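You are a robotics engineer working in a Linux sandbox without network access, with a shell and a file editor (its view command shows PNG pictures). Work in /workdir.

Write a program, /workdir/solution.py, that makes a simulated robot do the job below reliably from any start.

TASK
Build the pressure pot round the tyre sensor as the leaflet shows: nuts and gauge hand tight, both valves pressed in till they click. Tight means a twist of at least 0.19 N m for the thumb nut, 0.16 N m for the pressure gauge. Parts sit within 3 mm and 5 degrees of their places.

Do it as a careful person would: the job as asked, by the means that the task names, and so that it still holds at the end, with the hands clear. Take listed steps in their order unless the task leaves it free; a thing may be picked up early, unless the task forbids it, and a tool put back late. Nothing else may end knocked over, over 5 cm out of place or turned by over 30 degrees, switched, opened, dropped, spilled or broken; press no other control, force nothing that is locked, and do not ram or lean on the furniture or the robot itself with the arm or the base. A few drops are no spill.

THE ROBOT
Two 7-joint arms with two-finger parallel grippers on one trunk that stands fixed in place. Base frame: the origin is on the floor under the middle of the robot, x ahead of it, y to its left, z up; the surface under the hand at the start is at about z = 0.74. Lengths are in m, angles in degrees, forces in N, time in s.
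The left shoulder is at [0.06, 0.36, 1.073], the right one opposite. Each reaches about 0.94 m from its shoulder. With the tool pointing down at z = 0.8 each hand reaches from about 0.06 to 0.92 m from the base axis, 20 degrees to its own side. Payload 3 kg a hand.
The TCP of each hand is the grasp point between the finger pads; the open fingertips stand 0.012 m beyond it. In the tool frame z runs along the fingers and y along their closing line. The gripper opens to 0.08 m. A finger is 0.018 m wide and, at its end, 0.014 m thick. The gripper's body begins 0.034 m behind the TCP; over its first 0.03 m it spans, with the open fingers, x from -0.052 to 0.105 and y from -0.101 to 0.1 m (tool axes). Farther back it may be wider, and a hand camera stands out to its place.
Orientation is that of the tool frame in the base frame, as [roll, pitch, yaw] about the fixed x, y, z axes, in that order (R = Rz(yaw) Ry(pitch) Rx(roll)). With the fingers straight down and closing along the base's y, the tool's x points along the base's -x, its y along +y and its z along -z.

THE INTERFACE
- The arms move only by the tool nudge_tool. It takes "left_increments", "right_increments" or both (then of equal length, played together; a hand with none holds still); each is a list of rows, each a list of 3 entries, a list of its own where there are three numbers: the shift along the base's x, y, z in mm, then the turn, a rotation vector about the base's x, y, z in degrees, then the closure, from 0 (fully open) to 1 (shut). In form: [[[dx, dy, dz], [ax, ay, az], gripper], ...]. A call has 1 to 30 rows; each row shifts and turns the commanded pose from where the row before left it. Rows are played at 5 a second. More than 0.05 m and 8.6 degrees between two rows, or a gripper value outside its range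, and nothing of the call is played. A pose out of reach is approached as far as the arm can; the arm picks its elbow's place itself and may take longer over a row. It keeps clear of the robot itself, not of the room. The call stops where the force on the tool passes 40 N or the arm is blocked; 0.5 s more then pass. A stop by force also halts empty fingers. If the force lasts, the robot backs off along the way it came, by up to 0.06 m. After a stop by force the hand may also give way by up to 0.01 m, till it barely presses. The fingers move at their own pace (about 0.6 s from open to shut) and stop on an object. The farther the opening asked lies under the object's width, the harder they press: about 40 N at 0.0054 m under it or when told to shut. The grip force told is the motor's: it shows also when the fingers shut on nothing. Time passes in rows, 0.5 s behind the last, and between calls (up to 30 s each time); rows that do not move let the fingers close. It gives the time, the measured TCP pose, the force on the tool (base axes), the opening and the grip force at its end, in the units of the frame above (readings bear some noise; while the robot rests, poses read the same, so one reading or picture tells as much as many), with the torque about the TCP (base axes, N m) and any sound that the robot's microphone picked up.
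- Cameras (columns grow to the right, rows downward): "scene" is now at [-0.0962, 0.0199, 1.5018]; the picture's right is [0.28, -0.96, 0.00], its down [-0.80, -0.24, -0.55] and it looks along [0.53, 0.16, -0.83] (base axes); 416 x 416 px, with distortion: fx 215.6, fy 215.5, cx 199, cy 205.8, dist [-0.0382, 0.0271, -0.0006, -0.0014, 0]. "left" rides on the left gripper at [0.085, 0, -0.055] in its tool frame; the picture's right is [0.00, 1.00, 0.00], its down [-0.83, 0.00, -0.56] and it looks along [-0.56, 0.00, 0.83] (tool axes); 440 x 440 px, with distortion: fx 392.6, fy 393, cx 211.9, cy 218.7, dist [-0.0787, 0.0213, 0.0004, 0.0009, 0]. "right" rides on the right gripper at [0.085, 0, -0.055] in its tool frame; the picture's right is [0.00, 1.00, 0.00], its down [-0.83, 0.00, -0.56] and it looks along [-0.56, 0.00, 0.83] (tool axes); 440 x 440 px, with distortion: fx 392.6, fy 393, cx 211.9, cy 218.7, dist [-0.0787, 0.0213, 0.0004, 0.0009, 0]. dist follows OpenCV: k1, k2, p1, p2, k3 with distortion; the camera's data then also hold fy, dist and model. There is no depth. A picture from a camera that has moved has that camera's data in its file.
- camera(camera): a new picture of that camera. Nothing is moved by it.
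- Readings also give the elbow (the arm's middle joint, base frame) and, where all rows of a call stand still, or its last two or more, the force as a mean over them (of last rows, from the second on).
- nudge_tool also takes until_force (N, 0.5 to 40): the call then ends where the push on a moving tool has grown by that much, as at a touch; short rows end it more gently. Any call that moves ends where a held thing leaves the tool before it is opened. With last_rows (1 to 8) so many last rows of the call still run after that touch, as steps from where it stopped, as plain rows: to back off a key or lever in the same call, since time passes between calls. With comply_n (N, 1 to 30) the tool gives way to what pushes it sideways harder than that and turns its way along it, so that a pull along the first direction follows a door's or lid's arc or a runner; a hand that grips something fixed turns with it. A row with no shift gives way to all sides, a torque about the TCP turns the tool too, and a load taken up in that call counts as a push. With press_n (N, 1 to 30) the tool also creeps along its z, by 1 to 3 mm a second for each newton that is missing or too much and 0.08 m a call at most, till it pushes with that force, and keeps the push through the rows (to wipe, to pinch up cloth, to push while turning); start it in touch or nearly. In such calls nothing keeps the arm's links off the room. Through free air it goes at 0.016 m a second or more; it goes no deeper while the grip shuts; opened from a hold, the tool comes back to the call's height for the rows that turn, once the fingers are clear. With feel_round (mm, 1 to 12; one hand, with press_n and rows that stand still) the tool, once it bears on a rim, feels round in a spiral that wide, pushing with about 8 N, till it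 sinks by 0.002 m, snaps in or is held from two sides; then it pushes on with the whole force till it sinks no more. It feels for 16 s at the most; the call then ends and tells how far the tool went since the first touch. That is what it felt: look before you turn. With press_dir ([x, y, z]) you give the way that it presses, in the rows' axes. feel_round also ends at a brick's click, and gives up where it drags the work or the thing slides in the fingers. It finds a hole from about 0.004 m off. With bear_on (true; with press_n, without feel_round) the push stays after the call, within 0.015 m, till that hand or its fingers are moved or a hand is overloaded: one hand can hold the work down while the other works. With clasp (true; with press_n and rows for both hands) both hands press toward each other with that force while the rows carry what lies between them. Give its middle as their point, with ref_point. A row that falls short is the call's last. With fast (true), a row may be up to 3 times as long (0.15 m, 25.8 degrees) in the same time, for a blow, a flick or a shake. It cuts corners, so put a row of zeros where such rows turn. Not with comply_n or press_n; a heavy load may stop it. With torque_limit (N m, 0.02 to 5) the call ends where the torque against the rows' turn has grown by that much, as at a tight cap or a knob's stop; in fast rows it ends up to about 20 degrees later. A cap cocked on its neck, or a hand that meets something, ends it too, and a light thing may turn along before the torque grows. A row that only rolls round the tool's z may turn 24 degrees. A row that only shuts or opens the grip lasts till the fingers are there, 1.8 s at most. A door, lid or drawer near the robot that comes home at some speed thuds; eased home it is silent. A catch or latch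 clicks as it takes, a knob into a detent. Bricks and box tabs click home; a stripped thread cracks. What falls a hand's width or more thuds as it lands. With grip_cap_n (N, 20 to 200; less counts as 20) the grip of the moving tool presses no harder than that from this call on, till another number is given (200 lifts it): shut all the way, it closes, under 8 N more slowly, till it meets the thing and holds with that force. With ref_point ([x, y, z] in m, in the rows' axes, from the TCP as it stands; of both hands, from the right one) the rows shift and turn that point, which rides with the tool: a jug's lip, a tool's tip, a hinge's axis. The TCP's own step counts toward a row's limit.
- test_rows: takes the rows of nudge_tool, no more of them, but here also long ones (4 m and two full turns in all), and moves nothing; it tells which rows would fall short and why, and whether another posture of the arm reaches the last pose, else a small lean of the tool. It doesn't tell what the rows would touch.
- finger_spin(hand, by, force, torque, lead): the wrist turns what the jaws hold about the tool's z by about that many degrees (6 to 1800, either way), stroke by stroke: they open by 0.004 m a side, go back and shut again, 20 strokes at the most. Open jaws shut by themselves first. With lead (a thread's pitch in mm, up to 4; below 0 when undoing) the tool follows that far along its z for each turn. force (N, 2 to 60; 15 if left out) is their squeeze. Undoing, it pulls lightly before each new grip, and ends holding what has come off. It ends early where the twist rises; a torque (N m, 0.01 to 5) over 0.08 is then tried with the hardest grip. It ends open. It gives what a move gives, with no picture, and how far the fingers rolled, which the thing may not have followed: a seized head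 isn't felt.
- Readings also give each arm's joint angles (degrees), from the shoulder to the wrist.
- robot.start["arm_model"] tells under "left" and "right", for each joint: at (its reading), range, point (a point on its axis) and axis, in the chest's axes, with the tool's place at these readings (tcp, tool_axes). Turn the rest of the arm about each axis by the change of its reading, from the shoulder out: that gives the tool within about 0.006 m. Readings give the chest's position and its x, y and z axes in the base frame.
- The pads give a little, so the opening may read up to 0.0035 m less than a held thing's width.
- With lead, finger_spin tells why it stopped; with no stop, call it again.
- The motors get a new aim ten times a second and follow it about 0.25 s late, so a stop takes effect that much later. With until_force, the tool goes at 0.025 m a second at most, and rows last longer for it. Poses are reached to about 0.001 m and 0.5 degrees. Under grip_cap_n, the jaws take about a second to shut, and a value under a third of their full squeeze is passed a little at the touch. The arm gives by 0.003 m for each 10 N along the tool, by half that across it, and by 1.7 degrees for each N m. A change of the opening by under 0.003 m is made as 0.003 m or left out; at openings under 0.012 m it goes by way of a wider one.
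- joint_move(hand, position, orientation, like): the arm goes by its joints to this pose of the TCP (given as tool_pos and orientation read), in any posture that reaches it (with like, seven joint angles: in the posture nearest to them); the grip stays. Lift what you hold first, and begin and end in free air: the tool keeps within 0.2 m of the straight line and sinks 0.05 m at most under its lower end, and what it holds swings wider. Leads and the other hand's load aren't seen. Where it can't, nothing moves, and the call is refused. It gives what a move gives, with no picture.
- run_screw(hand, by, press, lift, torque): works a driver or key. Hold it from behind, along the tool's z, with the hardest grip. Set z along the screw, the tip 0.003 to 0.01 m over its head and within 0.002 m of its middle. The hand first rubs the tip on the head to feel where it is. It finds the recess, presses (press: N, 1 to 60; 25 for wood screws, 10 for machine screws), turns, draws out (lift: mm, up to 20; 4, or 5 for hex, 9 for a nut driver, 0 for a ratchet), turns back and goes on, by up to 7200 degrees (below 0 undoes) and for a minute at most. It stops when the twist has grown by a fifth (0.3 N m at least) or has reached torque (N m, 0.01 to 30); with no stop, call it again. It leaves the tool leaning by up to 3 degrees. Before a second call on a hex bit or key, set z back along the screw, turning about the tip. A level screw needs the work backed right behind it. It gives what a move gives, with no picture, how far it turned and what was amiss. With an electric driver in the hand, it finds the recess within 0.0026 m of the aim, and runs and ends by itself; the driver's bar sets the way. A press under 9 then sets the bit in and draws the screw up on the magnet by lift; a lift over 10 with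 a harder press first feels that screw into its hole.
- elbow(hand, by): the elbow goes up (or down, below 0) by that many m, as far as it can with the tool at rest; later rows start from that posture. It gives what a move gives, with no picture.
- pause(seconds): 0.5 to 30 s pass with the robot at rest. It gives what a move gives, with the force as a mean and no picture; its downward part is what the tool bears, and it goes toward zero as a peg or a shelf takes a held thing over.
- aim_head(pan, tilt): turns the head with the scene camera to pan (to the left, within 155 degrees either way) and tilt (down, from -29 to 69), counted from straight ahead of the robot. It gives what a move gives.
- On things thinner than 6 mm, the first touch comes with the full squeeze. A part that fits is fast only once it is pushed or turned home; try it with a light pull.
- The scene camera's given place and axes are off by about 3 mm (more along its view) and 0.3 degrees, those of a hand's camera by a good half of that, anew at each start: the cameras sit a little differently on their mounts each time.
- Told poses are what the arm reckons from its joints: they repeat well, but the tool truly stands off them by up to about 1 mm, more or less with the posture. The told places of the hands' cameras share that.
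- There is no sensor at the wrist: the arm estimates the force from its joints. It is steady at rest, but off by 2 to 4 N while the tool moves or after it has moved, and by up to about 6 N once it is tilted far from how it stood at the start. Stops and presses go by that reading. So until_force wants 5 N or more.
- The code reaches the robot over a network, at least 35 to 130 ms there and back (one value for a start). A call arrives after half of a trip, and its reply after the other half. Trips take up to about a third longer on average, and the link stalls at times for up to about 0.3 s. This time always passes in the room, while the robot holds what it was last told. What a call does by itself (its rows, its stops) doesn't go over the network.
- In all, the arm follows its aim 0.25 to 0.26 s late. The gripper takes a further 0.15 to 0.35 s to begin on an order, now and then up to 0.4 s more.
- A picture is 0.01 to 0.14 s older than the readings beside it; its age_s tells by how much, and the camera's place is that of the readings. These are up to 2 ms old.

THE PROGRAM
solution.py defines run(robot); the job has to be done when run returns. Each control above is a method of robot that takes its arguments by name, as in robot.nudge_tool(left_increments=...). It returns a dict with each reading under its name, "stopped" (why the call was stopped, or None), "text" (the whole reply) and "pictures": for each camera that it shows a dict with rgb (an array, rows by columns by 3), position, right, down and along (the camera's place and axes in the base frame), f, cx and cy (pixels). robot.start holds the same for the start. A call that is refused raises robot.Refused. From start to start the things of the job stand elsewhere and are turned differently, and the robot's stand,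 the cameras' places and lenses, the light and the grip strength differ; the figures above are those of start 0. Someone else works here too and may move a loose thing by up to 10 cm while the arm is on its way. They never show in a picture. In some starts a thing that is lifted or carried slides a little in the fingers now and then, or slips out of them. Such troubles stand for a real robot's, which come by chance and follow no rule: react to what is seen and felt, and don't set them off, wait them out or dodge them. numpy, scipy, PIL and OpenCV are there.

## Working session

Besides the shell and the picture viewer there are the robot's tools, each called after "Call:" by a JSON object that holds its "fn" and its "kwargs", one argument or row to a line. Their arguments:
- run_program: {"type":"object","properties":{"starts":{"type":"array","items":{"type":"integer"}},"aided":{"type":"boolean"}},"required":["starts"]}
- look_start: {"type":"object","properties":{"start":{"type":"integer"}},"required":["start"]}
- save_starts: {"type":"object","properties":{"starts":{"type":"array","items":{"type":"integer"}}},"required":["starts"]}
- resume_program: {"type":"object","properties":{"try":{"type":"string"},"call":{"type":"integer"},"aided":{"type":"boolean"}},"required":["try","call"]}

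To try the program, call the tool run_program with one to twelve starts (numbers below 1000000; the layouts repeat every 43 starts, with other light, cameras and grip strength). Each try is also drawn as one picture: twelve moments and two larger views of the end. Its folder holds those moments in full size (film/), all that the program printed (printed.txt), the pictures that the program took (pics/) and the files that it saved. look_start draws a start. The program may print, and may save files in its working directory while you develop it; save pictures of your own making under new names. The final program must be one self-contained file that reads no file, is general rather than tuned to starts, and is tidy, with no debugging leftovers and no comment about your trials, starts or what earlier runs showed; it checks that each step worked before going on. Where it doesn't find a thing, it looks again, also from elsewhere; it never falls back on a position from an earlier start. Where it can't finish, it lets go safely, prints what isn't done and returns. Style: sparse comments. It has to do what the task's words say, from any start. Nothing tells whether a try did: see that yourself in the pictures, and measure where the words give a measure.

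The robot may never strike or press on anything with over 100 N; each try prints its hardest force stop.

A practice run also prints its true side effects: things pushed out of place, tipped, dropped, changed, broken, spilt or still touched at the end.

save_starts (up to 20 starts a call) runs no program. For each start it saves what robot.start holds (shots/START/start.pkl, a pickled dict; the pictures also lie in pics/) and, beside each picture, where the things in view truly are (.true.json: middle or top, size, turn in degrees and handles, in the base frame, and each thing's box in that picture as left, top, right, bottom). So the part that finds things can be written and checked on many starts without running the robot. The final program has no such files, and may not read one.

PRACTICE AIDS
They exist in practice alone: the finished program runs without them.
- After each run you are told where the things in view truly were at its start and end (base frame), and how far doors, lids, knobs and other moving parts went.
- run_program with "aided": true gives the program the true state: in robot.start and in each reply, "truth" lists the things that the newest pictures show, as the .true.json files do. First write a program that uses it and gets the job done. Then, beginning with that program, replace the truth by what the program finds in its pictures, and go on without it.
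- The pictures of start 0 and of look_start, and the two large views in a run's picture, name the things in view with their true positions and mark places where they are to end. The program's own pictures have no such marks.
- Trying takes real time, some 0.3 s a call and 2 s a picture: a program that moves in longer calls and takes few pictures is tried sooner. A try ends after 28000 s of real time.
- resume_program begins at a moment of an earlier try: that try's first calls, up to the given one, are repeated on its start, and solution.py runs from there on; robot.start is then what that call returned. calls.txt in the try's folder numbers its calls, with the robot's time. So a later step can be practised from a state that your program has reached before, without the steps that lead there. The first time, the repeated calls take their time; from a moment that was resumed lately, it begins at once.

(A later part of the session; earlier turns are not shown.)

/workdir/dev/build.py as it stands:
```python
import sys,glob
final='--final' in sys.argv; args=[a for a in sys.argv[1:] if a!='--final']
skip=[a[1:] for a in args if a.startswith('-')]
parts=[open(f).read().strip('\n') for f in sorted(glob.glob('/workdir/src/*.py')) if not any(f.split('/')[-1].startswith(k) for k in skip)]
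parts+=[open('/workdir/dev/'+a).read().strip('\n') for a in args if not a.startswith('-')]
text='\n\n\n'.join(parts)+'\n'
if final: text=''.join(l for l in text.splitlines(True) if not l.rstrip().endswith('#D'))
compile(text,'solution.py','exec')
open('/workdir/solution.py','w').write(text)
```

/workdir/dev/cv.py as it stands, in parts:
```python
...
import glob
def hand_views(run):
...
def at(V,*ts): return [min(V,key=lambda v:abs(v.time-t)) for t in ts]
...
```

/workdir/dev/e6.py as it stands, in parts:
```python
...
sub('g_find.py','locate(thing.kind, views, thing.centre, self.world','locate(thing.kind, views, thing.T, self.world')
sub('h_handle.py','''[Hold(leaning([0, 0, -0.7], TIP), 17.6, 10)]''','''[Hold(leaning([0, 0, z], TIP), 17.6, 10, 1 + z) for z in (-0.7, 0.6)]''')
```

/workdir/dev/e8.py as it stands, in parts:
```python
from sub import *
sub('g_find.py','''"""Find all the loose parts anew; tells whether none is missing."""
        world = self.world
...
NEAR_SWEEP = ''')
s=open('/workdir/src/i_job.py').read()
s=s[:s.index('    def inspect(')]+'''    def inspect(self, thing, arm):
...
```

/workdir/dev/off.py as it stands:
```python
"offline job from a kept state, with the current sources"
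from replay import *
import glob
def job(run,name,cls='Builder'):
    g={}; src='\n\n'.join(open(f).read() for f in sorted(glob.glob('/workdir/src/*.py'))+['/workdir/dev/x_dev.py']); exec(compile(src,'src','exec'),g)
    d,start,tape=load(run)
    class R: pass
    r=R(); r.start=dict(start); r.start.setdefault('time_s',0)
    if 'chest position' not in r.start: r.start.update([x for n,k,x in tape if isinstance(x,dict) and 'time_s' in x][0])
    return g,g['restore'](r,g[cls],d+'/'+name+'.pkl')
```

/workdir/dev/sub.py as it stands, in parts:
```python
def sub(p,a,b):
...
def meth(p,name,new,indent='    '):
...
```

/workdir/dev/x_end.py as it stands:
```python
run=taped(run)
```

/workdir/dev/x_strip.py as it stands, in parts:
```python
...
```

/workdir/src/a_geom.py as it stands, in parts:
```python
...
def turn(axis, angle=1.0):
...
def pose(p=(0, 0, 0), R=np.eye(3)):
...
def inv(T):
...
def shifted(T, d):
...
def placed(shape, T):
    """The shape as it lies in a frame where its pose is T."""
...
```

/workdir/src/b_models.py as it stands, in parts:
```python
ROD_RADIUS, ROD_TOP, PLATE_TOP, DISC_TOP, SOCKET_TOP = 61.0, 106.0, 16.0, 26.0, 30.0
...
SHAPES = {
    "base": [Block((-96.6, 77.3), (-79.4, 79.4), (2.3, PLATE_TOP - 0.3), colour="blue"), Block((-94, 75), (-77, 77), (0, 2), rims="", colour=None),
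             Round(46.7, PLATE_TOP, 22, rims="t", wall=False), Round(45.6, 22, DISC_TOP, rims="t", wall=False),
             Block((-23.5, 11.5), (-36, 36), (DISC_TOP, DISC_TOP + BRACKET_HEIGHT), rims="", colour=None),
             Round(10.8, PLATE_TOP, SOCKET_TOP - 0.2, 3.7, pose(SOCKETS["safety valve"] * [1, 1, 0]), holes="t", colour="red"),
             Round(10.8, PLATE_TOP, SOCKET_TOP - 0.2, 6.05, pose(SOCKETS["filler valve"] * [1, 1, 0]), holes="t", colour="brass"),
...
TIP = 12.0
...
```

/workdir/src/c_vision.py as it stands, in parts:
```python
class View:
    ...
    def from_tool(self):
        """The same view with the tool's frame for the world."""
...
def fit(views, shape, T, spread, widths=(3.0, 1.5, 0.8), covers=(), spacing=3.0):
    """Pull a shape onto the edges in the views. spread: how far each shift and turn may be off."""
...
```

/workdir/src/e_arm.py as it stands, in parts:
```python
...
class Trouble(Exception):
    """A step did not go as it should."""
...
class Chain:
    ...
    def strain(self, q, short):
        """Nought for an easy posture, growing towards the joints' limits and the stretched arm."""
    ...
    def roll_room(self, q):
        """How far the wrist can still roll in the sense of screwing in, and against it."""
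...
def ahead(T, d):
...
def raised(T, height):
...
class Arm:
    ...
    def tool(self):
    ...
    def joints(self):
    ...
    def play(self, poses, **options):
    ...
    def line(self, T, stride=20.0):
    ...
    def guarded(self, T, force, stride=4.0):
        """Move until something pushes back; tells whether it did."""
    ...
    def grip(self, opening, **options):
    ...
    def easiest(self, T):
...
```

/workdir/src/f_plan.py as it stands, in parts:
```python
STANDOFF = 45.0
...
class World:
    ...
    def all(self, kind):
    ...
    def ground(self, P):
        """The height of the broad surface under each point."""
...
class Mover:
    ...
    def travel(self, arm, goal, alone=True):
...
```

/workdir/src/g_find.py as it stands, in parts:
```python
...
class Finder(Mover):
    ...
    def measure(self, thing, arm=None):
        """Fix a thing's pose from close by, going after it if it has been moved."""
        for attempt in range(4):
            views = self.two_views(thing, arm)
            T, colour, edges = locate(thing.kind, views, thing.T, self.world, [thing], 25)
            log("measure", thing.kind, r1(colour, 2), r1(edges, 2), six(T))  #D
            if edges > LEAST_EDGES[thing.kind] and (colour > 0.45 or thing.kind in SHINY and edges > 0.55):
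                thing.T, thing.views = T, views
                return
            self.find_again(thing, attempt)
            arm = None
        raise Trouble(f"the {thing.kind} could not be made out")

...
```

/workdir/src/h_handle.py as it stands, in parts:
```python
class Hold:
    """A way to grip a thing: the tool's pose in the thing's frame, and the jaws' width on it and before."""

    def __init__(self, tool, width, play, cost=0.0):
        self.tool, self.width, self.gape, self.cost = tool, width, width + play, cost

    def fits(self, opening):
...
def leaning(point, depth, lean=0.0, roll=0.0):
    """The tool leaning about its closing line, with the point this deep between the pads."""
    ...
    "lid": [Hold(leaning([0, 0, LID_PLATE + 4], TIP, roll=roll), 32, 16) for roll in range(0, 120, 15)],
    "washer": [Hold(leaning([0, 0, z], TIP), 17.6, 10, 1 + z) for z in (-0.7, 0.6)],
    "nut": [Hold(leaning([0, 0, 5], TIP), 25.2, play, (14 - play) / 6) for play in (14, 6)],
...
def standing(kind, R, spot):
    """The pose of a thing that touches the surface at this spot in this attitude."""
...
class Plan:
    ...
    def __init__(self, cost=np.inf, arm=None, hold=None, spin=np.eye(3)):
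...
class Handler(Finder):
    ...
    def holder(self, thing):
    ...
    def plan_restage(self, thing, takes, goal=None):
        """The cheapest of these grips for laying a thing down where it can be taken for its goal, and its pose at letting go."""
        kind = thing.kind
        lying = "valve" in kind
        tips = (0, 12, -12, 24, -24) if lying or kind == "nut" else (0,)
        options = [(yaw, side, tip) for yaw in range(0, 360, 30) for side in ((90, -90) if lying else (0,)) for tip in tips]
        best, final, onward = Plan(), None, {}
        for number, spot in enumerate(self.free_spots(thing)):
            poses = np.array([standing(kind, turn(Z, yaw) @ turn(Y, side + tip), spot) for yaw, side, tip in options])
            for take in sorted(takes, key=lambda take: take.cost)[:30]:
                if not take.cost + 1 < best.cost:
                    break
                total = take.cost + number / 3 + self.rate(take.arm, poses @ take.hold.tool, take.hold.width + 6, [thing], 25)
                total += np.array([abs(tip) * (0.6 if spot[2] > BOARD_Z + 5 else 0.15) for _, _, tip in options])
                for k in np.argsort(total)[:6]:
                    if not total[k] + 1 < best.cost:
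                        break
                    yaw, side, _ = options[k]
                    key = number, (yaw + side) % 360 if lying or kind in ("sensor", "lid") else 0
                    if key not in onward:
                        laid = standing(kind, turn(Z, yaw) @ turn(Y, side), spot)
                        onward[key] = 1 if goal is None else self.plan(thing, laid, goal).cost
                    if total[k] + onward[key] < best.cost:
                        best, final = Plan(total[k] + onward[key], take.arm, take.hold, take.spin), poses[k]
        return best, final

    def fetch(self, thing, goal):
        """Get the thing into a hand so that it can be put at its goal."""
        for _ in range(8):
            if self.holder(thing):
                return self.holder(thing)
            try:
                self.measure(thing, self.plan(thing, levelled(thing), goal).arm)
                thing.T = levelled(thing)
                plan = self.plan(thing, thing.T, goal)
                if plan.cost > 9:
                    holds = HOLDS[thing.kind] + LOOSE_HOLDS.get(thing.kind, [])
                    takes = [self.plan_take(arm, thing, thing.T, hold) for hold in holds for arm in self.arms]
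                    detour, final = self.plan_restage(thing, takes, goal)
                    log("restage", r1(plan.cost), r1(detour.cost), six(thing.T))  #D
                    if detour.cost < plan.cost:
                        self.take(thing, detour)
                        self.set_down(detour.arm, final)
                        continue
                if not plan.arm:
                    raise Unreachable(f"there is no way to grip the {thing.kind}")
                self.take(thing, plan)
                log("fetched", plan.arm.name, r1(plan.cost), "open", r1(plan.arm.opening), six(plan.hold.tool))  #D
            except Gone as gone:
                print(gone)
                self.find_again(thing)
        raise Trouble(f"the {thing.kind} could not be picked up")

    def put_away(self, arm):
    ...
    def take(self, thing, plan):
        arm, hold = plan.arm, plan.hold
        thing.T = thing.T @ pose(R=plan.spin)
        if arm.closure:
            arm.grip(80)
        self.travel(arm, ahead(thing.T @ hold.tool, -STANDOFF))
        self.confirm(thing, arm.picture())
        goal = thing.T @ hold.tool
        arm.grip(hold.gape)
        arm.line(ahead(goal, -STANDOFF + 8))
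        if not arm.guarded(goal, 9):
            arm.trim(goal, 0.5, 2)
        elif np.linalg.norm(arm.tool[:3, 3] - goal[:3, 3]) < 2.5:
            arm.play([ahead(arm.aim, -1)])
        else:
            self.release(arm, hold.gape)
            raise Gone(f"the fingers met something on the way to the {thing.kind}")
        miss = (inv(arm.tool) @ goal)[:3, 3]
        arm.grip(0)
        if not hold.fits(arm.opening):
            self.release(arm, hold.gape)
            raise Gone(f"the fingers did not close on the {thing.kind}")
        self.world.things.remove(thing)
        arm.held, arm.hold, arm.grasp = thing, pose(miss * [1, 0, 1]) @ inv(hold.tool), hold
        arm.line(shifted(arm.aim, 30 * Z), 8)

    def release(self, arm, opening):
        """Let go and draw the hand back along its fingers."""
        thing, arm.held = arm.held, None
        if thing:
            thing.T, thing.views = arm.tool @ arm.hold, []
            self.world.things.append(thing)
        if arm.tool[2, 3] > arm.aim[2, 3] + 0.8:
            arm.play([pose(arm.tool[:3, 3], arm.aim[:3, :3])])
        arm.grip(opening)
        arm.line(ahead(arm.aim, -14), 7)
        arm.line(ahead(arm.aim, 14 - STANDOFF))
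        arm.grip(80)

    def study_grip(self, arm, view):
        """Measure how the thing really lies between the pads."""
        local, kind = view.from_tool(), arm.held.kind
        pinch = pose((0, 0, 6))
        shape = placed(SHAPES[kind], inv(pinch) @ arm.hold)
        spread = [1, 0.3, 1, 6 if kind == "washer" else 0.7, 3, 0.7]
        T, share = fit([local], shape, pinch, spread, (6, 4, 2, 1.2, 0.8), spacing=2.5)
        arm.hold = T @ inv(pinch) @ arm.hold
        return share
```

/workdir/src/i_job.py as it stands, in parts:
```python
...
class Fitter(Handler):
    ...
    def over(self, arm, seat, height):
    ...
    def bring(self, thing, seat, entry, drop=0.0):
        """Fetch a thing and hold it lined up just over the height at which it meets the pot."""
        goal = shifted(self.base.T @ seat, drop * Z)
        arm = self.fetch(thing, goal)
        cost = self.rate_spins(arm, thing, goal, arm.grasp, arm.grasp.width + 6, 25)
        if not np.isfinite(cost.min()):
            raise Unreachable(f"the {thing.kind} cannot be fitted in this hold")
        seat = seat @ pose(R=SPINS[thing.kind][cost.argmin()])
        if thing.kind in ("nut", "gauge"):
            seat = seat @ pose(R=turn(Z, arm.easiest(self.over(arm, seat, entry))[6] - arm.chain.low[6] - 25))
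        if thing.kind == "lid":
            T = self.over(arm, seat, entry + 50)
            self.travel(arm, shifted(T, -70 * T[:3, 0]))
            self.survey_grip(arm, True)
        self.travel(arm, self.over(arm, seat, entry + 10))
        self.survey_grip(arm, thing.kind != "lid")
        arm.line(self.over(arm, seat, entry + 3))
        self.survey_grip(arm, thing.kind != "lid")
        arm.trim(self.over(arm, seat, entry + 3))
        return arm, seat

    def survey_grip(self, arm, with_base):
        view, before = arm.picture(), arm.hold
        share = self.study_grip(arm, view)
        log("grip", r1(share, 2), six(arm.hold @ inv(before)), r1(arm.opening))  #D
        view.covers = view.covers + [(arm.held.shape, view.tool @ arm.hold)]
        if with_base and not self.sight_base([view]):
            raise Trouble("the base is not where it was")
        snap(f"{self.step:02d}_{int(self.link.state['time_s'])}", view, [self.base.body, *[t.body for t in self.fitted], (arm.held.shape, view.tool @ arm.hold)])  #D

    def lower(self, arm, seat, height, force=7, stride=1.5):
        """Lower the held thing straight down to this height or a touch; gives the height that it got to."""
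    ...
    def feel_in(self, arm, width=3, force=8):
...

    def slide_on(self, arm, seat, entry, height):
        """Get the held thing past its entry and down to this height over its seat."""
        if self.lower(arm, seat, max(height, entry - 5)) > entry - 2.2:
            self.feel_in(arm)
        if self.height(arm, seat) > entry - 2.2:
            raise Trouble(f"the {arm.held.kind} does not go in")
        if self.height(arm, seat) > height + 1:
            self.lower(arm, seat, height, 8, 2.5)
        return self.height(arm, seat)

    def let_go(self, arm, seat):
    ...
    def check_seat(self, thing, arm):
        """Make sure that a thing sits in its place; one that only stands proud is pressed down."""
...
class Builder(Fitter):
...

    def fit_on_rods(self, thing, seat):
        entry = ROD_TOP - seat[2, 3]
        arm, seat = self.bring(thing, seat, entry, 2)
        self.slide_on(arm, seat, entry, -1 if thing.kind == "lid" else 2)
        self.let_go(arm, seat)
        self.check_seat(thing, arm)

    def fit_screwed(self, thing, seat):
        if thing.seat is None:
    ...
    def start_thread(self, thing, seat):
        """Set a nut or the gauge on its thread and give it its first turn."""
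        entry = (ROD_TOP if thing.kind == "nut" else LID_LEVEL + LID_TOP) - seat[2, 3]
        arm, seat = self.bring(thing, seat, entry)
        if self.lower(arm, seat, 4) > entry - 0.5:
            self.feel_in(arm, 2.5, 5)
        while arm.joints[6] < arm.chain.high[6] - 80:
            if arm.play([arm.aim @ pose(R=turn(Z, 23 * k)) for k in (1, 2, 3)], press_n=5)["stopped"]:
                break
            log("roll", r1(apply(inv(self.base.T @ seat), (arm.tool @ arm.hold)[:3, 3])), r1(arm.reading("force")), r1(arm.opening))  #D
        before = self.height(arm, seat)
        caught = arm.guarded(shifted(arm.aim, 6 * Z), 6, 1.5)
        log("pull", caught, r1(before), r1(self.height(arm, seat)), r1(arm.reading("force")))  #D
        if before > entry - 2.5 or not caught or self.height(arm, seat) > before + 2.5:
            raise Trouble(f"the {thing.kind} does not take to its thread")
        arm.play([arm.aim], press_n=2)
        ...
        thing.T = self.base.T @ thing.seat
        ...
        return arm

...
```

```bash
cd /workdir/dev; python3 - <<'E'
from sub import *
sub('g_find.py','''                thing.T, thing.views = T, views
''','''                thing.T, thing.views = raised(T, self.world.ground(T[:3, 3])) if thing.kind == "washer" else T, views
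''')
sub('h_handle.py','''    def __init__(self, tool, width, play, cost=0.0):
        self.tool, self.width, self.gape, self.cost = tool, width, width + play, cost
''','''    def __init__(self, tool, width, play, cost=0.0, squeeze=200, skims=False):
        self.tool, self.width, self.gape, self.cost = tool, width, width + play, cost
        self.squeeze, self.skims = squeeze, skims
''')
sub('h_handle.py','''[Hold(leaning([0, 0, z], TIP), 17.6, 10, 1 + z) for z in (-0.7, 0.6)],''','''[Hold(leaning([0, 0, -4.5], TIP), 17.6, 10, squeeze=20), Hold(leaning([0, 0, 0.6], TIP), 17.6, 10, 3, 20, skims=True)],''')
sub('h_handle.py','''        miss = (inv(arm.tool) @ goal)[:3, 3]
        arm.grip(0)
''','''        if hold.skims and arm.guarded(ahead(arm.aim, 5), 5, 1):
            goal = ahead(goal, (inv(goal) @ arm.tool)[2, 3] - 0.6)
        miss = (inv(arm.tool) @ goal)[:3, 3]
        arm.grip(0, grip_cap_n=hold.squeeze)
''')
sub('h_handle.py','''        arm.line(ahead(arm.aim, 14 - STANDOFF))
        arm.grip(80)''','''        arm.line(ahead(arm.aim, 14 - STANDOFF))
        arm.grip(80, grip_cap_n=200)''')
sub('h_handle.py','''            poses = np.array([standing(kind, turn(Z, yaw) @ turn(Y, side + tip), spot) for yaw, side, tip in options])
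''','''            poses = np.array([standing(kind, turn(Z, yaw) @ turn(Y, side + tip), spot + drop * Z) for yaw, side, tip in options])
''')
sub('h_handle.py','''        lying = "valve" in kind
''','''        lying, drop = "valve" in kind, 6 if kind == "washer" else 0
''')
meth('h_handle.py','study_grip','''
    def study_grip(self, arm, view):
        """Measure how the thing really lies between the pads, allowing for a slide; gives how sure that is."""
        local, kind = view.from_tool(), arm.held.kind
        pinch = pose((0, 0, 6))
        shape = placed(SHAPES[kind], inv(pinch) @ arm.hold)
        spread = [1, 0.3, 1, 6 if kind == "washer" else 0.7, 3, 0.7]

        def settle(start):
            return fit([local], shape, start, spread, (6, 4, 2, 1.2, 0.8), spacing=2.5)

        T, share = settle(pinch)
        if share < 0.6:
            down = -view.tool[2, :3] * [1, 0, 1]
            slides = [pose(R=turn(Y, a)) for a in (-25, -15, -7, 7, 15, 25)] + [pose(d * down) for d in (-4, 4, 8)]
            slid = settle(max((settle(pinch @ slide) for slide in slides), key=lambda found: found[1])[0])
            T, share = slid if slid[1] > share + 0.08 else (T, share)
        arm.hold = T @ inv(pinch) @ arm.hold
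        return share
''')
sub('h_handle.py','''        for _ in range(8):
            if self.holder(thing):
                return self.holder(thing)
            try:''','''        for _ in range(8):
            if self.holder(thing):
                break
            try:''')
sub('h_handle.py','''        raise Trouble(f"the {thing.kind} could not be picked up")
''','''        if not self.holder(thing):
            raise Trouble(f"the {thing.kind} could not be picked up")
        return self.holder(thing)
''')
# job
sub('i_job.py','''            seat = seat @ pose(R=turn(Z, arm.easiest(self.over(arm, seat, entry))[6] - arm.chain.low[6] - 25))
        if thing.kind == "lid":
            T = self.over(arm, seat, entry + 50)
            self.travel(arm, shifted(T, -70 * T[:3, 0]))
            self.survey_grip(arm, True)
''','''            seat = seat @ pose(R=turn(Z, 280 - arm.chain.roll_room(arm.easiest(self.over(arm, seat, entry)))[0]))
        if thing.kind == "lid":
            T = self.over(arm, seat, entry + 50)
            aside = shifted(T, -70 * T[:3, 0])
            if np.isfinite(self.strain(arm, aside[None])[0]):
                self.travel(arm, aside)
                self.survey_grip(arm, True)
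''')
meth('i_job.py','slide_on','''
    def slide_on(self, arm, seat, entry, height):
        """Get the held thing past its entry and down to this height over its seat."""
        for attempt in range(3):
            if attempt:
                self.feel_in(arm)
            if self.lower(arm, seat, height) < (entry + height) / 2:
                return
        raise Trouble(f"the {arm.held.kind} does not go in")
''')
meth('i_job.py','fit_on_rods','''
    def fit_on_rods(self, thing, seat):
        entry = ROD_TOP - seat[2, 3]
        arm, seat = self.bring(thing, seat, entry, 2 if thing.kind == "lid" else 6)
        self.slide_on(arm, seat, entry, -1 if thing.kind == "lid" else max(2, TIP + 1 - arm.hold[2, 3]))
        self.let_go(arm, seat)
        self.check_seat(thing, arm)
''')
sub('i_job.py','''        if self.lower(arm, seat, 4) > entry - 0.5:
            self.feel_in(arm, 2.5, 5)
        while arm.joints[6] < arm.chain.high[6] - 80:
            if arm.play([arm.aim @ pose(R=turn(Z, 23 * k)) for k in (1, 2, 3)], press_n=5)["stopped"]:
                break
''','''        if self.lower(arm, seat, 2) > entry - (4 if thing.kind == "nut" else 0.5):
            self.feel_in(arm, 2.5, 5)
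        for _ in range(4):
            if arm.chain.roll_room(arm.joints)[0] < 80:
                break
            if arm.play([arm.aim @ pose(R=turn(Z, 21 * k)) for k in (1, 2, 3)], press_n=5)["stopped"]:
                break
''')
sub('i_job.py','''        if before > entry - 2.5 or not caught''','''        if before > entry - (2.5 if thing.kind == "nut" else -1.5) or not caught''')
E
python3 - <<'E'
from hv import *
import time
# study_grip on the slid seal of 032_start51
from cv import hand_views,at,kept
from off import job
g,j=job('032_start51','k03_step'); V=hand_views('032_start51')
for t in (309,311,319):
    v=at(V,t)[0]; arm=j.arms[1]
    if t==309: arm.held=j.world.all('seal')[0]; arm.hold=inv(g['HOLDS']['seal'][1].tool)
    b=arm.hold; t0=time.time(); s=j.study_grip(arm,v); print(t,s,g['six'](arm.hold@inv(b)),time.time()-t0)
E
```

```text
REPLAY OFF right [-250.2, 219.2, 38.5, 0.0, 0.0, -0.1]
REPLAY OFF left [81.4, -105.2, -147.3, -3.9, 3.9, -89.9]
309 0.7834865076010892 [0.5, -0.5, -0.2, 0.1, 0.5, -0.2] 0.03602886199951172
311 0.811067929042041 [-0.0, 0.0, -0.0, 0.1, -0.0, 0.0] 0.03480672836303711
319 0.6239441919489255 [0.2, 0.3, 2.6, 2.4, -0.2, -0.1] 0.4038519859313965
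```

```bash
cd /workdir/dev; python3 build.py x_dev.py x_strip.py x_end.py; grep -n "while " ../solution.py
```

```text
1956:    while os.path.exists(name+'.pkl'): name+='+'
```

Call:
{"fn": "run_program", "kwargs": {
  "starts": [87,88,91,95]
}}

```text
start 87: the program ran to its end; ended at 2680 s after 944 calls; force stops 0; side effects: none; picture: runs/034_start87/film.png
truly, at the start (base frame, m): pot base middle [0.637, 0.066, 0.804], turned -91.0 degrees; sealed tyre sensor middle [0.563, 0.219, 0.764], turned 65.0 degrees; rubber seal middle [0.735, 0.395, 0.761], turned -91.0 degrees; pot tube middle [0.718, 0.233, 0.778], turned 6.0 degrees; rubber seal middle [0.585, 0.397, 0.761], turned -91.0 degrees; pot lid middle [0.733, -0.125, 0.773], turned -91.0 degrees; thick washer middle [0.61, -0.084, 0.76], turned -91.0 degrees; thick washer middle [0.61, -0.139, 0.76], turned -91.0 degrees; thick washer middle [0.609, -0.194, 0.76], turned -91.0 degrees; thumb nut middle [0.498, -0.248, 0.758], turned 89.0 degrees; thumb nut middle [0.517, -0.007, 0.758], turned 40.0 degrees; thumb nut middle [0.652, -0.307, 0.758], turned 127.0 degrees; pressure gauge middle [0.739, -0.265, 0.776], turned -91.0 degrees; filler valve middle [0.497, -0.315, 0.76], turned 36.0 degrees; safety valve middle [0.57, -0.209, 0.76], turned 27.0 degrees; beige parts board middle [0.647, 0.066, 0.753], turned -91.0 degrees
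truly, at the end (base frame, m): pot base middle [0.636, 0.069, 0.804], turned -93.0 degrees; sealed tyre sensor middle [0.657, 0.068, 0.79], turned -93.0 degrees; rubber seal middle [0.647, 0.068, 0.829], turned 14.0 degrees; pot tube middle [0.646, 0.068, 0.799], turned -64.0 degrees; rubber seal middle [0.645, 0.068, 0.769], turned -136.0 degrees; pot lid middle [0.641, 0.062, 0.846], turned 146.0 degrees; thick washer middle [0.618, 0.123, 0.841], turned -69.0 degrees; thick washer middle [0.706, 0.065, 0.841], turned 146.0 degrees; thick washer middle [0.611, 0.017, 0.841], turned -63.0 degrees; thumb nut middle [0.618, 0.123, 0.85], turned 121.0 degrees; thumb nut middle [0.706, 0.065, 0.85], turned 23.0 degrees; thumb nut middle [0.611, 0.017, 0.85], turned -143.0 degrees; pressure gauge middle [0.645, 0.069, 0.87], turned -22.0 degrees; safety valve middle [0.564, 0.018, 0.788], turned -106.0 degrees
7 inspect 0.55 [-0.2, -0.1, -0.7, 1.5, -0.4, -0.0]
2320 base 0.66 [0.2, 0.1, -0.2, 0.1, 0.0, -0.1]
2338 spin -0.2 [-1.4, -0.1, 17.1] [-0.7, 0.7, -0.6] fingers rolled: 38.0 | strokes: 2 | stopped: the twist at the wrist rose to the torque asked for
2343 STEP 13 gauge
2352 measure gauge 0.96 0.87 [738.6, -265.6, 756.4, -0.1, -0.1, 0.0]
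2359 confirm 0.77 1.5 0.86
2369 fetched right 0.8 open 48.4 [0.0, 0.0, 35.0, 0.0, 180.0, 0.0]
2372 grip 0.75 [-0.5, -0.0, -0.7, -0.2, 0.1, 0.0] 48.4
2372 base 0.7 [-0.6, -0.1, 0.3, 0.1, -0.1, 0.2]
2373 grip 0.76 [0.1, -0.0, -0.0, -0.0, 0.0, -0.0] 48.4
2373 base 0.69 [0.2, 0.2, -0.1, 0.0, -0.0, -0.0]
2377 lower False [-0.2, 0.5, 4.8] [-1.1, -1.0, 6.0]
2378 roll [0.1, 0.1, 4.6] [0.0, -1.4, 5.6] 48.4
2379 roll [-0.0, -0.2, 4.5] [3.1, 0.4, 3.0] 48.4
2381 roll [-0.1, -0.4, 4.4] [2.6, -0.4, 3.5] 48.4
2382 roll [-0.4, -0.0, 3.9] [2.6, -1.0, 3.3] 48.4
2384 pull True 3.9 3.9 [2.2, -0.3, 1.3]
2458 spin 3.1 [-0.2, 0.4, 34.2] [0.6, -0.4, 0.8] fingers rolled: 804.0 | strokes: 7 | stopped: the twist at the wrist rose to the torque asked for
2467 base 0.72 [0.3, -0.2, 0.1, -0.0, -0.0, -0.3]
2467 inspect 0.67 [-0.1, -0.2, -2.0, -0.5, 0.4, 0.0]
2470 base 0.64 [-0.1, -0.2, 0.0, -0.0, 0.0, 0.2]
2488 spin 1.0 [0.1, 0.0, 35.0] [0.1, -0.5, 0.9] fingers rolled: 1.0 | strokes: 2 | stopped: the twist at the wrist rose to the torque asked for
2501 base 0.63 [0.2, 0.5, 0.2, -0.1, 0.1, -0.0]
2520 try gauge 0.2 fingers rolled: 1.0 | strokes: 2 | stopped: the twist at the wrist rose to the torque asked for
2534 try gauge 0.3 fingers rolled: 1.0 | strokes: 2 | stopped: the twist at the wrist rose to the torque asked for
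2548 try gauge 0.38 fingers rolled: 1.0 | strokes: 2 | stopped: the twist at the wrist rose to the torque asked for
2563 try gauge 0.46 fingers rolled: 17.0 | strokes: 2 | stopped: the twist at the wrist rose to the torque asked for
2579 try gauge 0.55 fingers rolled: 19.0 | strokes: 2 | stopped: the twist at the wrist rose to the torque asked for
2598 try gauge 0.7 fingers rolled: 120.0 | strokes: 2
2606 base 0.65 [-0.5, -0.2, -0.2, -0.0, 0.1, -0.3]
2617 base 0.74 [0.4, -0.3, -0.1, -0.0, -0.0, 0.4]
2636 try nut 0.2 fingers rolled: 42.0 | strokes: 2 | stopped: the twist at the wrist rose to the torque asked for
2648 try nut 0.3 fingers rolled: 1.0 | strokes: 2 | stopped: the twist at the wrist rose to the torque asked for
2666 try nut 0.38 fingers rolled: 120.0 | strokes: 2
2675 base 0.69 [-0.8, -0.9, 0.1, 0.0, -0.0, -0.8]
The pot is built.

start 88: the program ran to its end; ended at 2830 s after 952 calls; force stops 0; side effects: none; picture: runs/034_start88/film.png
truly, at the start (base frame, m): pot base middle [0.585, 0.176, 0.804], turned -88.0 degrees; sealed tyre sensor middle [0.455, 0.327, 0.764], turned 151.0 degrees; rubber seal middle [0.669, 0.509, 0.761], turned -88.0 degrees; pot tube middle [0.688, 0.359, 0.778], turned 180.0 degrees; rubber seal middle [0.519, 0.505, 0.761], turned -88.0 degrees; pot lid middle [0.688, -0.011, 0.773], turned -88.0 degrees; thick washer middle [0.564, 0.026, 0.76], turned -88.0 degrees; thumb nut middle [0.46, 0.153, 0.758], turned 88.0 degrees; thumb nut middle [0.73, 0.098, 0.758], turned 154.0 degrees; thumb nut middle [0.455, 0.015, 0.758], turned -59.0 degrees; pressure gauge middle [0.699, -0.15, 0.776], turned -88.0 degrees; filler valve middle [0.441, -0.077, 0.76], turned -113.0 degrees; safety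 valve middle [0.478, -0.173, 0.76], turned 77.0 degrees; beige parts board middle [0.594, 0.177, 0.753], turned -88.0 degrees
truly, at the end (base frame, m): pot base middle [0.586, 0.177, 0.804], turned -89.0 degrees; sealed tyre sensor middle [0.609, 0.177, 0.79], turned -89.0 degrees; rubber seal middle [0.598, 0.178, 0.829], turned 38.0 degrees; pot tube middle [0.597, 0.177, 0.799], turned 1.0 degrees; rubber seal middle [0.596, 0.176, 0.769], turned -127.0 degrees; pot lid middle [0.592, 0.169, 0.846], turned 151.0 degrees; thick washer middle [0.657, 0.177, 0.841], turned 68.0 degrees; thumb nut middle [0.566, 0.124, 0.85], turned 73.0 degrees; thumb nut middle [0.657, 0.177, 0.85], turned 135.0 degrees; thumb nut middle [0.565, 0.229, 0.85], turned 37.0 degrees; pressure gauge middle [0.699, -0.151, 0.776], turned -88.0 degrees; safety valve middle [0.518, 0.121, 0.788], turned -82.0 degrees
, -0.1, 0.0, -0.0, 0.2]
2444 inspect 0.58 [-0.0, 1.2, -0.6, 3.2, -1.7, -0.0]
2447 base 0.68 [-0.3, -0.6, 0.0, -0.0, 0.0, -0.2]
2483 spin 1.1 [-0.4, 0.2, 17.5] [0.3, -0.7, -0.2] fingers rolled: 192.0 | strokes: 4 | stopped: the twist at the wrist rose to the torque asked for
nut: the nut does not come down on its seat
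2487 TROUBLE tighten < fit_screwed < see_through
2492 base 0.72 [1.2, 0.1, -0.1, -0.0, -0.2, -0.1]
2497 base 0.59 [-0.6, -0.8, -0.5, -0.0, 0.0, -0.0]
2497 inspect 0.57 [-0.5, 0.9, -1.0, 3.2, 0.7, 0.0]
2500 base 0.66 [-0.1, 0.6, 0.7, 0.1, 0.0, 0.2]
2551 spin 1.0 [-1.0, -0.5, 16.4] [0.5, 0.0, -0.2] fingers rolled: 170.0 | strokes: 6 | stopped: the twist at the wrist rose to the torque asked for
2559 base 0.65 [0.2, 0.1, -0.2, 0.0, 0.0, -0.1]
2559 inspect 0.58 [0.0, 1.1, -0.4, 3.3, -1.5, 0.0]
2561 base 0.68 [-0.5, -0.3, -0.3, -0.0, 0.1, -0.3]
2620 spin 1.9 [-1.0, -0.1, 17.1] [1.3, -1.1, -0.5] fingers rolled: 412.0 | strokes: 7 | stopped: the twist at the wrist rose to the torque asked for
2628 base 0.71 [0.9, 0.2, 0.1, -0.0, -0.1, 0.2]
2628 inspect 0.57 [0.4, 0.2, -1.3, 0.1, -3.3, -0.0]
2631 base 0.69 [-0.4, -0.2, 0.3, -0.0, 0.0, -0.3]
2670 spin 1.1 [-0.6, -0.2, 17.1] [0.3, -0.6, -0.6] fingers rolled: 155.0 | strokes: 5 | stopped: the twist at the wrist rose to the torque asked for
nut: the nut does not come down on its seat
2675 TROUBLE tighten < fit_screwed < see_through
2679 base 0.66 [-0.1, 1.0, -0.3, 0.0, 0.0, 0.4]
2683 base 0.63 [-0.1, -0.5, 0.1, -0.0, 0.0, 0.2]
2683 inspect 0.59 [-0.8, 0.6, -1.2, 3.2, 0.5, 0.0]
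2685 base 0.69 [0.4, -0.8, -0.2, -0.0, 0.0, -0.6]
2717 spin 0.5 [-1.3, 0.3, 16.8] [1.5, -0.3, -1.0] fingers rolled: 189.0 | strokes: 4 | stopped: the twist at the wrist rose to the torque asked for
2725 base 0.66 [-0.2, 1.0, 0.6, 0.1, 0.0, 0.5]
2725 inspect 0.6 [-1.1, 0.8, -0.3, 2.8, 2.1, 0.0]
2727 base 0.72 [-0.0, 0.0, -0.2, 0.0, 0.1, -0.1]
2778 spin 1.2 [-0.9, -0.9, 16.1] [0.6, -0.1, 0.3] fingers rolled: 213.0 | strokes: 6 | stopped: the twist at the wrist rose to the torque asked for
2786 base 0.6 [0.6, -0.1, -0.5, -0.0, -0.1, -0.1]
2786 inspect 0.59 [-0.5, 1.0, -1.1, 3.1, -0.5, -0.0]
2789 base 0.72 [-1.1, -1.0, 0.8, -0.0, -0.0, 0.2]
2821 spin 0.5 [-0.9, 0.3, 17.8] [1.0, -0.6, -1.3] fingers rolled: 188.0 | strokes: 4 | stopped: the twist at the wrist rose to the torque asked for
nut: the nut does not come down on its seat
2826 TROUBLE tighten < fit_screwed < see_through
Stopped: the nut could not be fitted.
Not done: nut, gauge.

start 91: the program ran to its end; ended at 682 s after 424 calls; force stops 0; side effects: none; picture: runs/034_start91/film.png
truly, at the start (base frame, m): pot base middle [0.554, 0.024, 0.804], turned -90.0 degrees; sealed tyre sensor middle [0.502, 0.209, 0.764], turned -90.0 degrees; rubber seal middle [0.649, 0.354, 0.761], turned -90.0 degrees; pot tube middle [0.643, 0.185, 0.778], turned -73.0 degrees; rubber seal middle [0.499, 0.354, 0.761], turned -90.0 degrees; pot lid middle [0.65, -0.166, 0.773], turned -90.0 degrees; thick washer middle [0.527, -0.181, 0.76], turned -90.0 degrees; thick washer middle [0.527, -0.236, 0.76], turned -90.0 degrees; thumb nut middle [0.464, -0.086, 0.758], turned 40.0 degrees; thumb nut middle [0.415, 0.14, 0.758], turned -81.0 degrees; thumb nut middle [0.388, -0.194, 0.751], turned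 80.0 degrees; pressure gauge middle [0.657, -0.306, 0.776], turned -90.0 degrees; filler valve middle [0.469, -0.336, 0.76], turned 102.0 degrees; safety valve middle [0.517, -0.368, 0.76], turned -46.0 degrees; beige parts board middle [0.563, 0.024, 0.753], turned -90.0 degrees; pressure pot leaflet middle [0.885, 0.066, 0.873], turned -95.0 degrees
truly, at the end (base frame, m): pot base middle [0.553, 0.024, 0.804], turned -90.0 degrees; sealed tyre sensor middle [0.576, 0.024, 0.79], turned -90.0 degrees; rubber seal middle [0.564, 0.026, 0.829], turned -97.0 degrees; pot tube middle [0.563, 0.024, 0.799], turned -80.0 degrees; rubber seal middle [0.564, 0.024, 0.769], turned -127.0 degrees; pot lid middle [0.559, 0.03, 0.846], turned 30.0 degrees; thick washer middle [0.624, 0.024, 0.841], turned -38.0 degrees; thick washer middle [0.527, -0.181, 0.76], turned -90.0 degrees; thick washer middle [0.533, 0.077, 0.841], turned -30.0 degrees; thumb nut middle [0.464, -0.086, 0.758], turned 40.0 degrees; thumb nut middle [0.415, 0.14, 0.758], turned -81.0 degrees; thumb nut middle [0.388, -0.194, 0.751], turned 80.0 degrees; pressure gauge middle [0.657, -0.307, 0.776], turned -90.0 degrees; filler valve middle [0.485, 0.079, 0.793], turned -163.0 degrees; safety valve middle [0.485, -0.031, 0.788], turned 173.0 degrees
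 563 fetched right 2.2 open 16.1 [0.0, 0.0, 7.5, 0.0, 180.0, 0.0]
 566 grip 0.59 [-1.4, -0.1, -0.8, -1.6, -0.3, 0.0] 16.1
 566 base 0.61 [0.1, 0.1, -0.1, 0.0, 0.1, 0.1]
 567 grip 0.59 [-0.5, 0.0, 0.4, 0.3, -0.7, -0.0] 16.1
 567 base 0.6 [-0.1, 0.1, 0.0, 0.0, 0.0, -0.1]
 573 lower False [0.8, -0.1, 6.7] [-1.5, 4.1, 1.4]
 582 base 0.69 [-0.0, 0.3, -0.2, -0.0, 0.0, 0.0]
 582 inspect 0.64 [-0.2, -0.6, -0.0, -0.5, -0.5, 0.0]
 582 STEP 8 washer
 587 measure washer 0.87 0.75 [527.3, -235.8, 758.8, -0.7, -0.6, 0.0]
 593 confirm 0.46 1.0 0.57
 603 fetched right 2.1 open 17.2 [0.0, 0.0, 7.5, 0.0, 180.0, 0.0]
 606 grip 0.76 [-0.6, 0.2, 0.2, 3.0, 1.6, -0.0] 17.2
 606 base 0.52 [-0.3, -0.1, 0.6, 0.0, -0.1, -0.0]
 608 grip 0.74 [-0.2, -0.0, 0.2, 0.1, -0.1, 0.0] 17.2
 608 base 0.55 [0.2, 0.1, -0.1, 0.0, -0.1, -0.0]
 612 lower False [0.8, 0.5, 6.5] [3.0, 2.0, 1.0]
 623 base 0.59 [0.6, -0.0, -0.5, 0.0, -0.0, -0.1]
 623 inspect 0.51 [-0.0, 0.7, 5.4, 1.0, 0.9, -0.0]
washer: the washer does not sit in its place
 623 TROUBLE check_seat < fit_on_rods < see_through
 628 base 0.69 [0.0, -0.1, 0.3, 0.1, -0.1, 0.0]
 638 measure washer 0.0 0.62 [532.6, 77.9, 838.9, 1.0, 0.9, 14.7]
 638 restage inf inf [532.6, 77.9, 838.9, 1.0, 0.9, 14.7]
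washer: there is no way to grip the washer
 638 TROUBLE fetch < bring < fit_on_rods < see_through
 643 base 0.66 [-0.3, -0.1, -0.2, -0.1, 0.1, 0.0]
 648 measure washer 0.0 0.62 [533.1, 77.2, 838.9, 1.2, 1.0, 14.7]
 648 restage inf inf [533.1, 77.2, 838.9, 1.2, 1.0, 14.7]
washer: there is no way to grip the washer
 648 TROUBLE fetch < bring < fit_on_rods < see_through
 653 base 0.67 [-0.1, 0.4, 0.1, 0.1, 0.1, -0.1]
 658 measure washer 0.0 0.59 [533.1, 77.5, 839.3, 1.7, 1.1, 14.6]
 658 restage inf inf [533.1, 77.5, 839.3, 1.7, 1.1, 14.6]
washer: there is no way to grip the washer
 658 TROUBLE fetch < bring < fit_on_rods < see_through
 662 base 0.65 [-0.1, 0.3, 0.1, 0.0, 0.1, 0.1]
 666 measure washer 0.0 0.62 [532.9, 77.5, 839.1, 2.0, 0.9, 14.4]
 666 restage inf inf [532.9, 77.5, 839.1, 2.0, 0.9, 14.4]
washer: there is no way to grip the washer
 666 TROUBLE fetch < bring < fit_on_rods < see_through
 673 base 0.67 [0.1, -0.1, -0.1, -0.0, 0.0, -0.0]
 677 measure washer 0.0 0.6 [532.9, 77.8, 839.5, 2.4, 0.8, 14.2]
 677 restage inf inf [532.9, 77.8, 839.5, 2.4, 0.8, 14.2]
washer: there is no way to grip the washer
 677 TROUBLE fetch < bring < fit_on_rods < see_through
Stopped: the washer could not be fitted.
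Not done: washer, washer, nut, nut, nut, gauge.

start 95: the program ran to its end; ended at 179 s after 76 calls; force stops 0; side effects: none; picture: runs/034_start95/film.png
truly, at the start (base frame, m): pot base middle [0.552, 0.133, 0.804], turned -90.0 degrees; sealed tyre sensor middle [0.503, 0.327, 0.764], turned 44.0 degrees; rubber seal middle [0.645, 0.463, 0.761], turned -90.0 degrees; pot tube middle [0.641, 0.318, 0.778], turned -90.0 degrees; rubber seal middle [0.495, 0.463, 0.761], turned -90.0 degrees; pot lid middle [0.65, -0.057, 0.773], turned -90.0 degrees; thumb nut middle [0.427, 0.051, 0.758], turned 109.0 degrees; thumb nut middle [0.405, 0.147, 0.758], turned -125.0 degrees; thumb nut middle [0.441, -0.061, 0.758], turned -19.0 degrees; pressure gauge middle [0.658, -0.197, 0.776], turned -90.0 degrees; filler valve middle [0.426, -0.262, 0.76], turned -164.0 degrees; safety valve middle [0.77, 0.06, 0.749], turned -178.0 degrees; beige parts board middle [0.561, 0.133, 0.753], turned -90.0 degrees
truly, at the end (base frame, m): pot base middle [0.552, 0.133, 0.804], turned -90.0 degrees; sealed tyre sensor middle [0.503, 0.327, 0.764], turned 44.0 degrees; rubber seal middle [0.645, 0.463, 0.761], turned -90.0 degrees; pot tube middle [0.641, 0.318, 0.778], turned -90.0 degrees; rubber seal middle [0.495, 0.463, 0.761], turned -90.0 degrees; pot lid middle [0.65, -0.057, 0.773], turned -90.0 degrees; thumb nut middle [0.427, 0.051, 0.758], turned 109.0 degrees; thumb nut middle [0.405, 0.147, 0.758], turned -125.0 degrees; thumb nut middle [0.441, -0.061, 0.758], turned -19.0 degrees; pressure gauge middle [0.658, -0.197, 0.776], turned -90.0 degrees; filler valve middle [0.426, -0.262, 0.76], turned -164.0 degrees; safety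 valve middle [0.77, 0.06, 0.749], turned -178.0 degrees
  43 measure base 0.81 0.76 [561.7, 132.4, 750.3, -0.1, 0.2, 0.3]
  43 STEP 0 safety valve
  57 measure safety valve 0.86 0.69 [766.2, 77.9, 745.9, 80.2, 23.8, -4.6]
  57 restage inf inf [766.2, 77.9, 745.9, 55.0, 70.1, -61.5]
safety valve: there is no way to grip the safety valve
  57 TROUBLE fetch < bring < stand_valve < fit_valve < see_through
  67 base 0.81 [-0.2, 0.2, 0.1, 0.0, -0.0, 0.0]
  80 measure safety valve 0.86 0.64 [766.4, 77.9, 746.1, 78.5, 30.4, -12.0]
  80 restage inf inf [766.4, 77.9, 746.1, 55.1, 70.4, -61.3]
safety valve: there is no way to grip the safety valve
  80 TROUBLE fetch < bring < stand_valve < fit_valve < see_through
  90 base 0.68 [0.1, -0.1, 0.3, -0.0, 0.0, -0.0]
 102 measure safety valve 0.86 0.72 [766.2, 77.6, 746.1, 79.9, 23.7, -4.7]
 102 restage inf inf [766.2, 77.6, 746.1, 54.9, 69.8, -61.7]
safety valve: there is no way to grip the safety valve
 102 TROUBLE fetch < bring < stand_valve < fit_valve < see_through
 112 base 0.78 [0.1, 0.1, -0.4, 0.0, -0.0, 0.0]
 124 measure safety valve 0.87 0.69 [766.1, 77.9, 745.7, 78.5, 30.4, -12.1]
 124 restage inf inf [766.1, 77.9, 745.7, 55.2, 70.3, -61.3]
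safety valve: there is no way to grip the safety valve
 124 TROUBLE fetch < bring < stand_valve < fit_valve < see_through
 134 base 0.8 [-0.1, -0.3, -0.0, 0.0, 0.0, 0.0]
 146 measure safety valve 0.87 0.66 [766.1, 77.8, 745.8, 78.6, 30.5, -11.9]
 146 restage inf inf [766.1, 77.8, 745.8, 55.2, 70.5, -61.2]
safety valve: there is no way to grip the safety valve
 146 TROUBLE fetch < bring < stand_valve < fit_valve < see_through
 156 base 0.7 [-0.6, 0.7, 0.0, 0.1, 0.1, 0.0]
 169 measure safety valve 0.87 0.67 [766.3, 77.7, 745.3, 78.2, 30.2, -12.0]
 169 restage inf inf [766.3, 77.7, 745.3, 55.0, 70.1, -61.5]
safety valve: there is no way to grip the safety valve
 169 TROUBLE fetch < bring < stand_valve < fit_valve < see_through
Stopped: the safety valve could not be fitted.
Not done: safety valve, filler valve, sensor, seal, tube, seal, lid, washer, washer, washer, nut, nut, nut, gauge.
```

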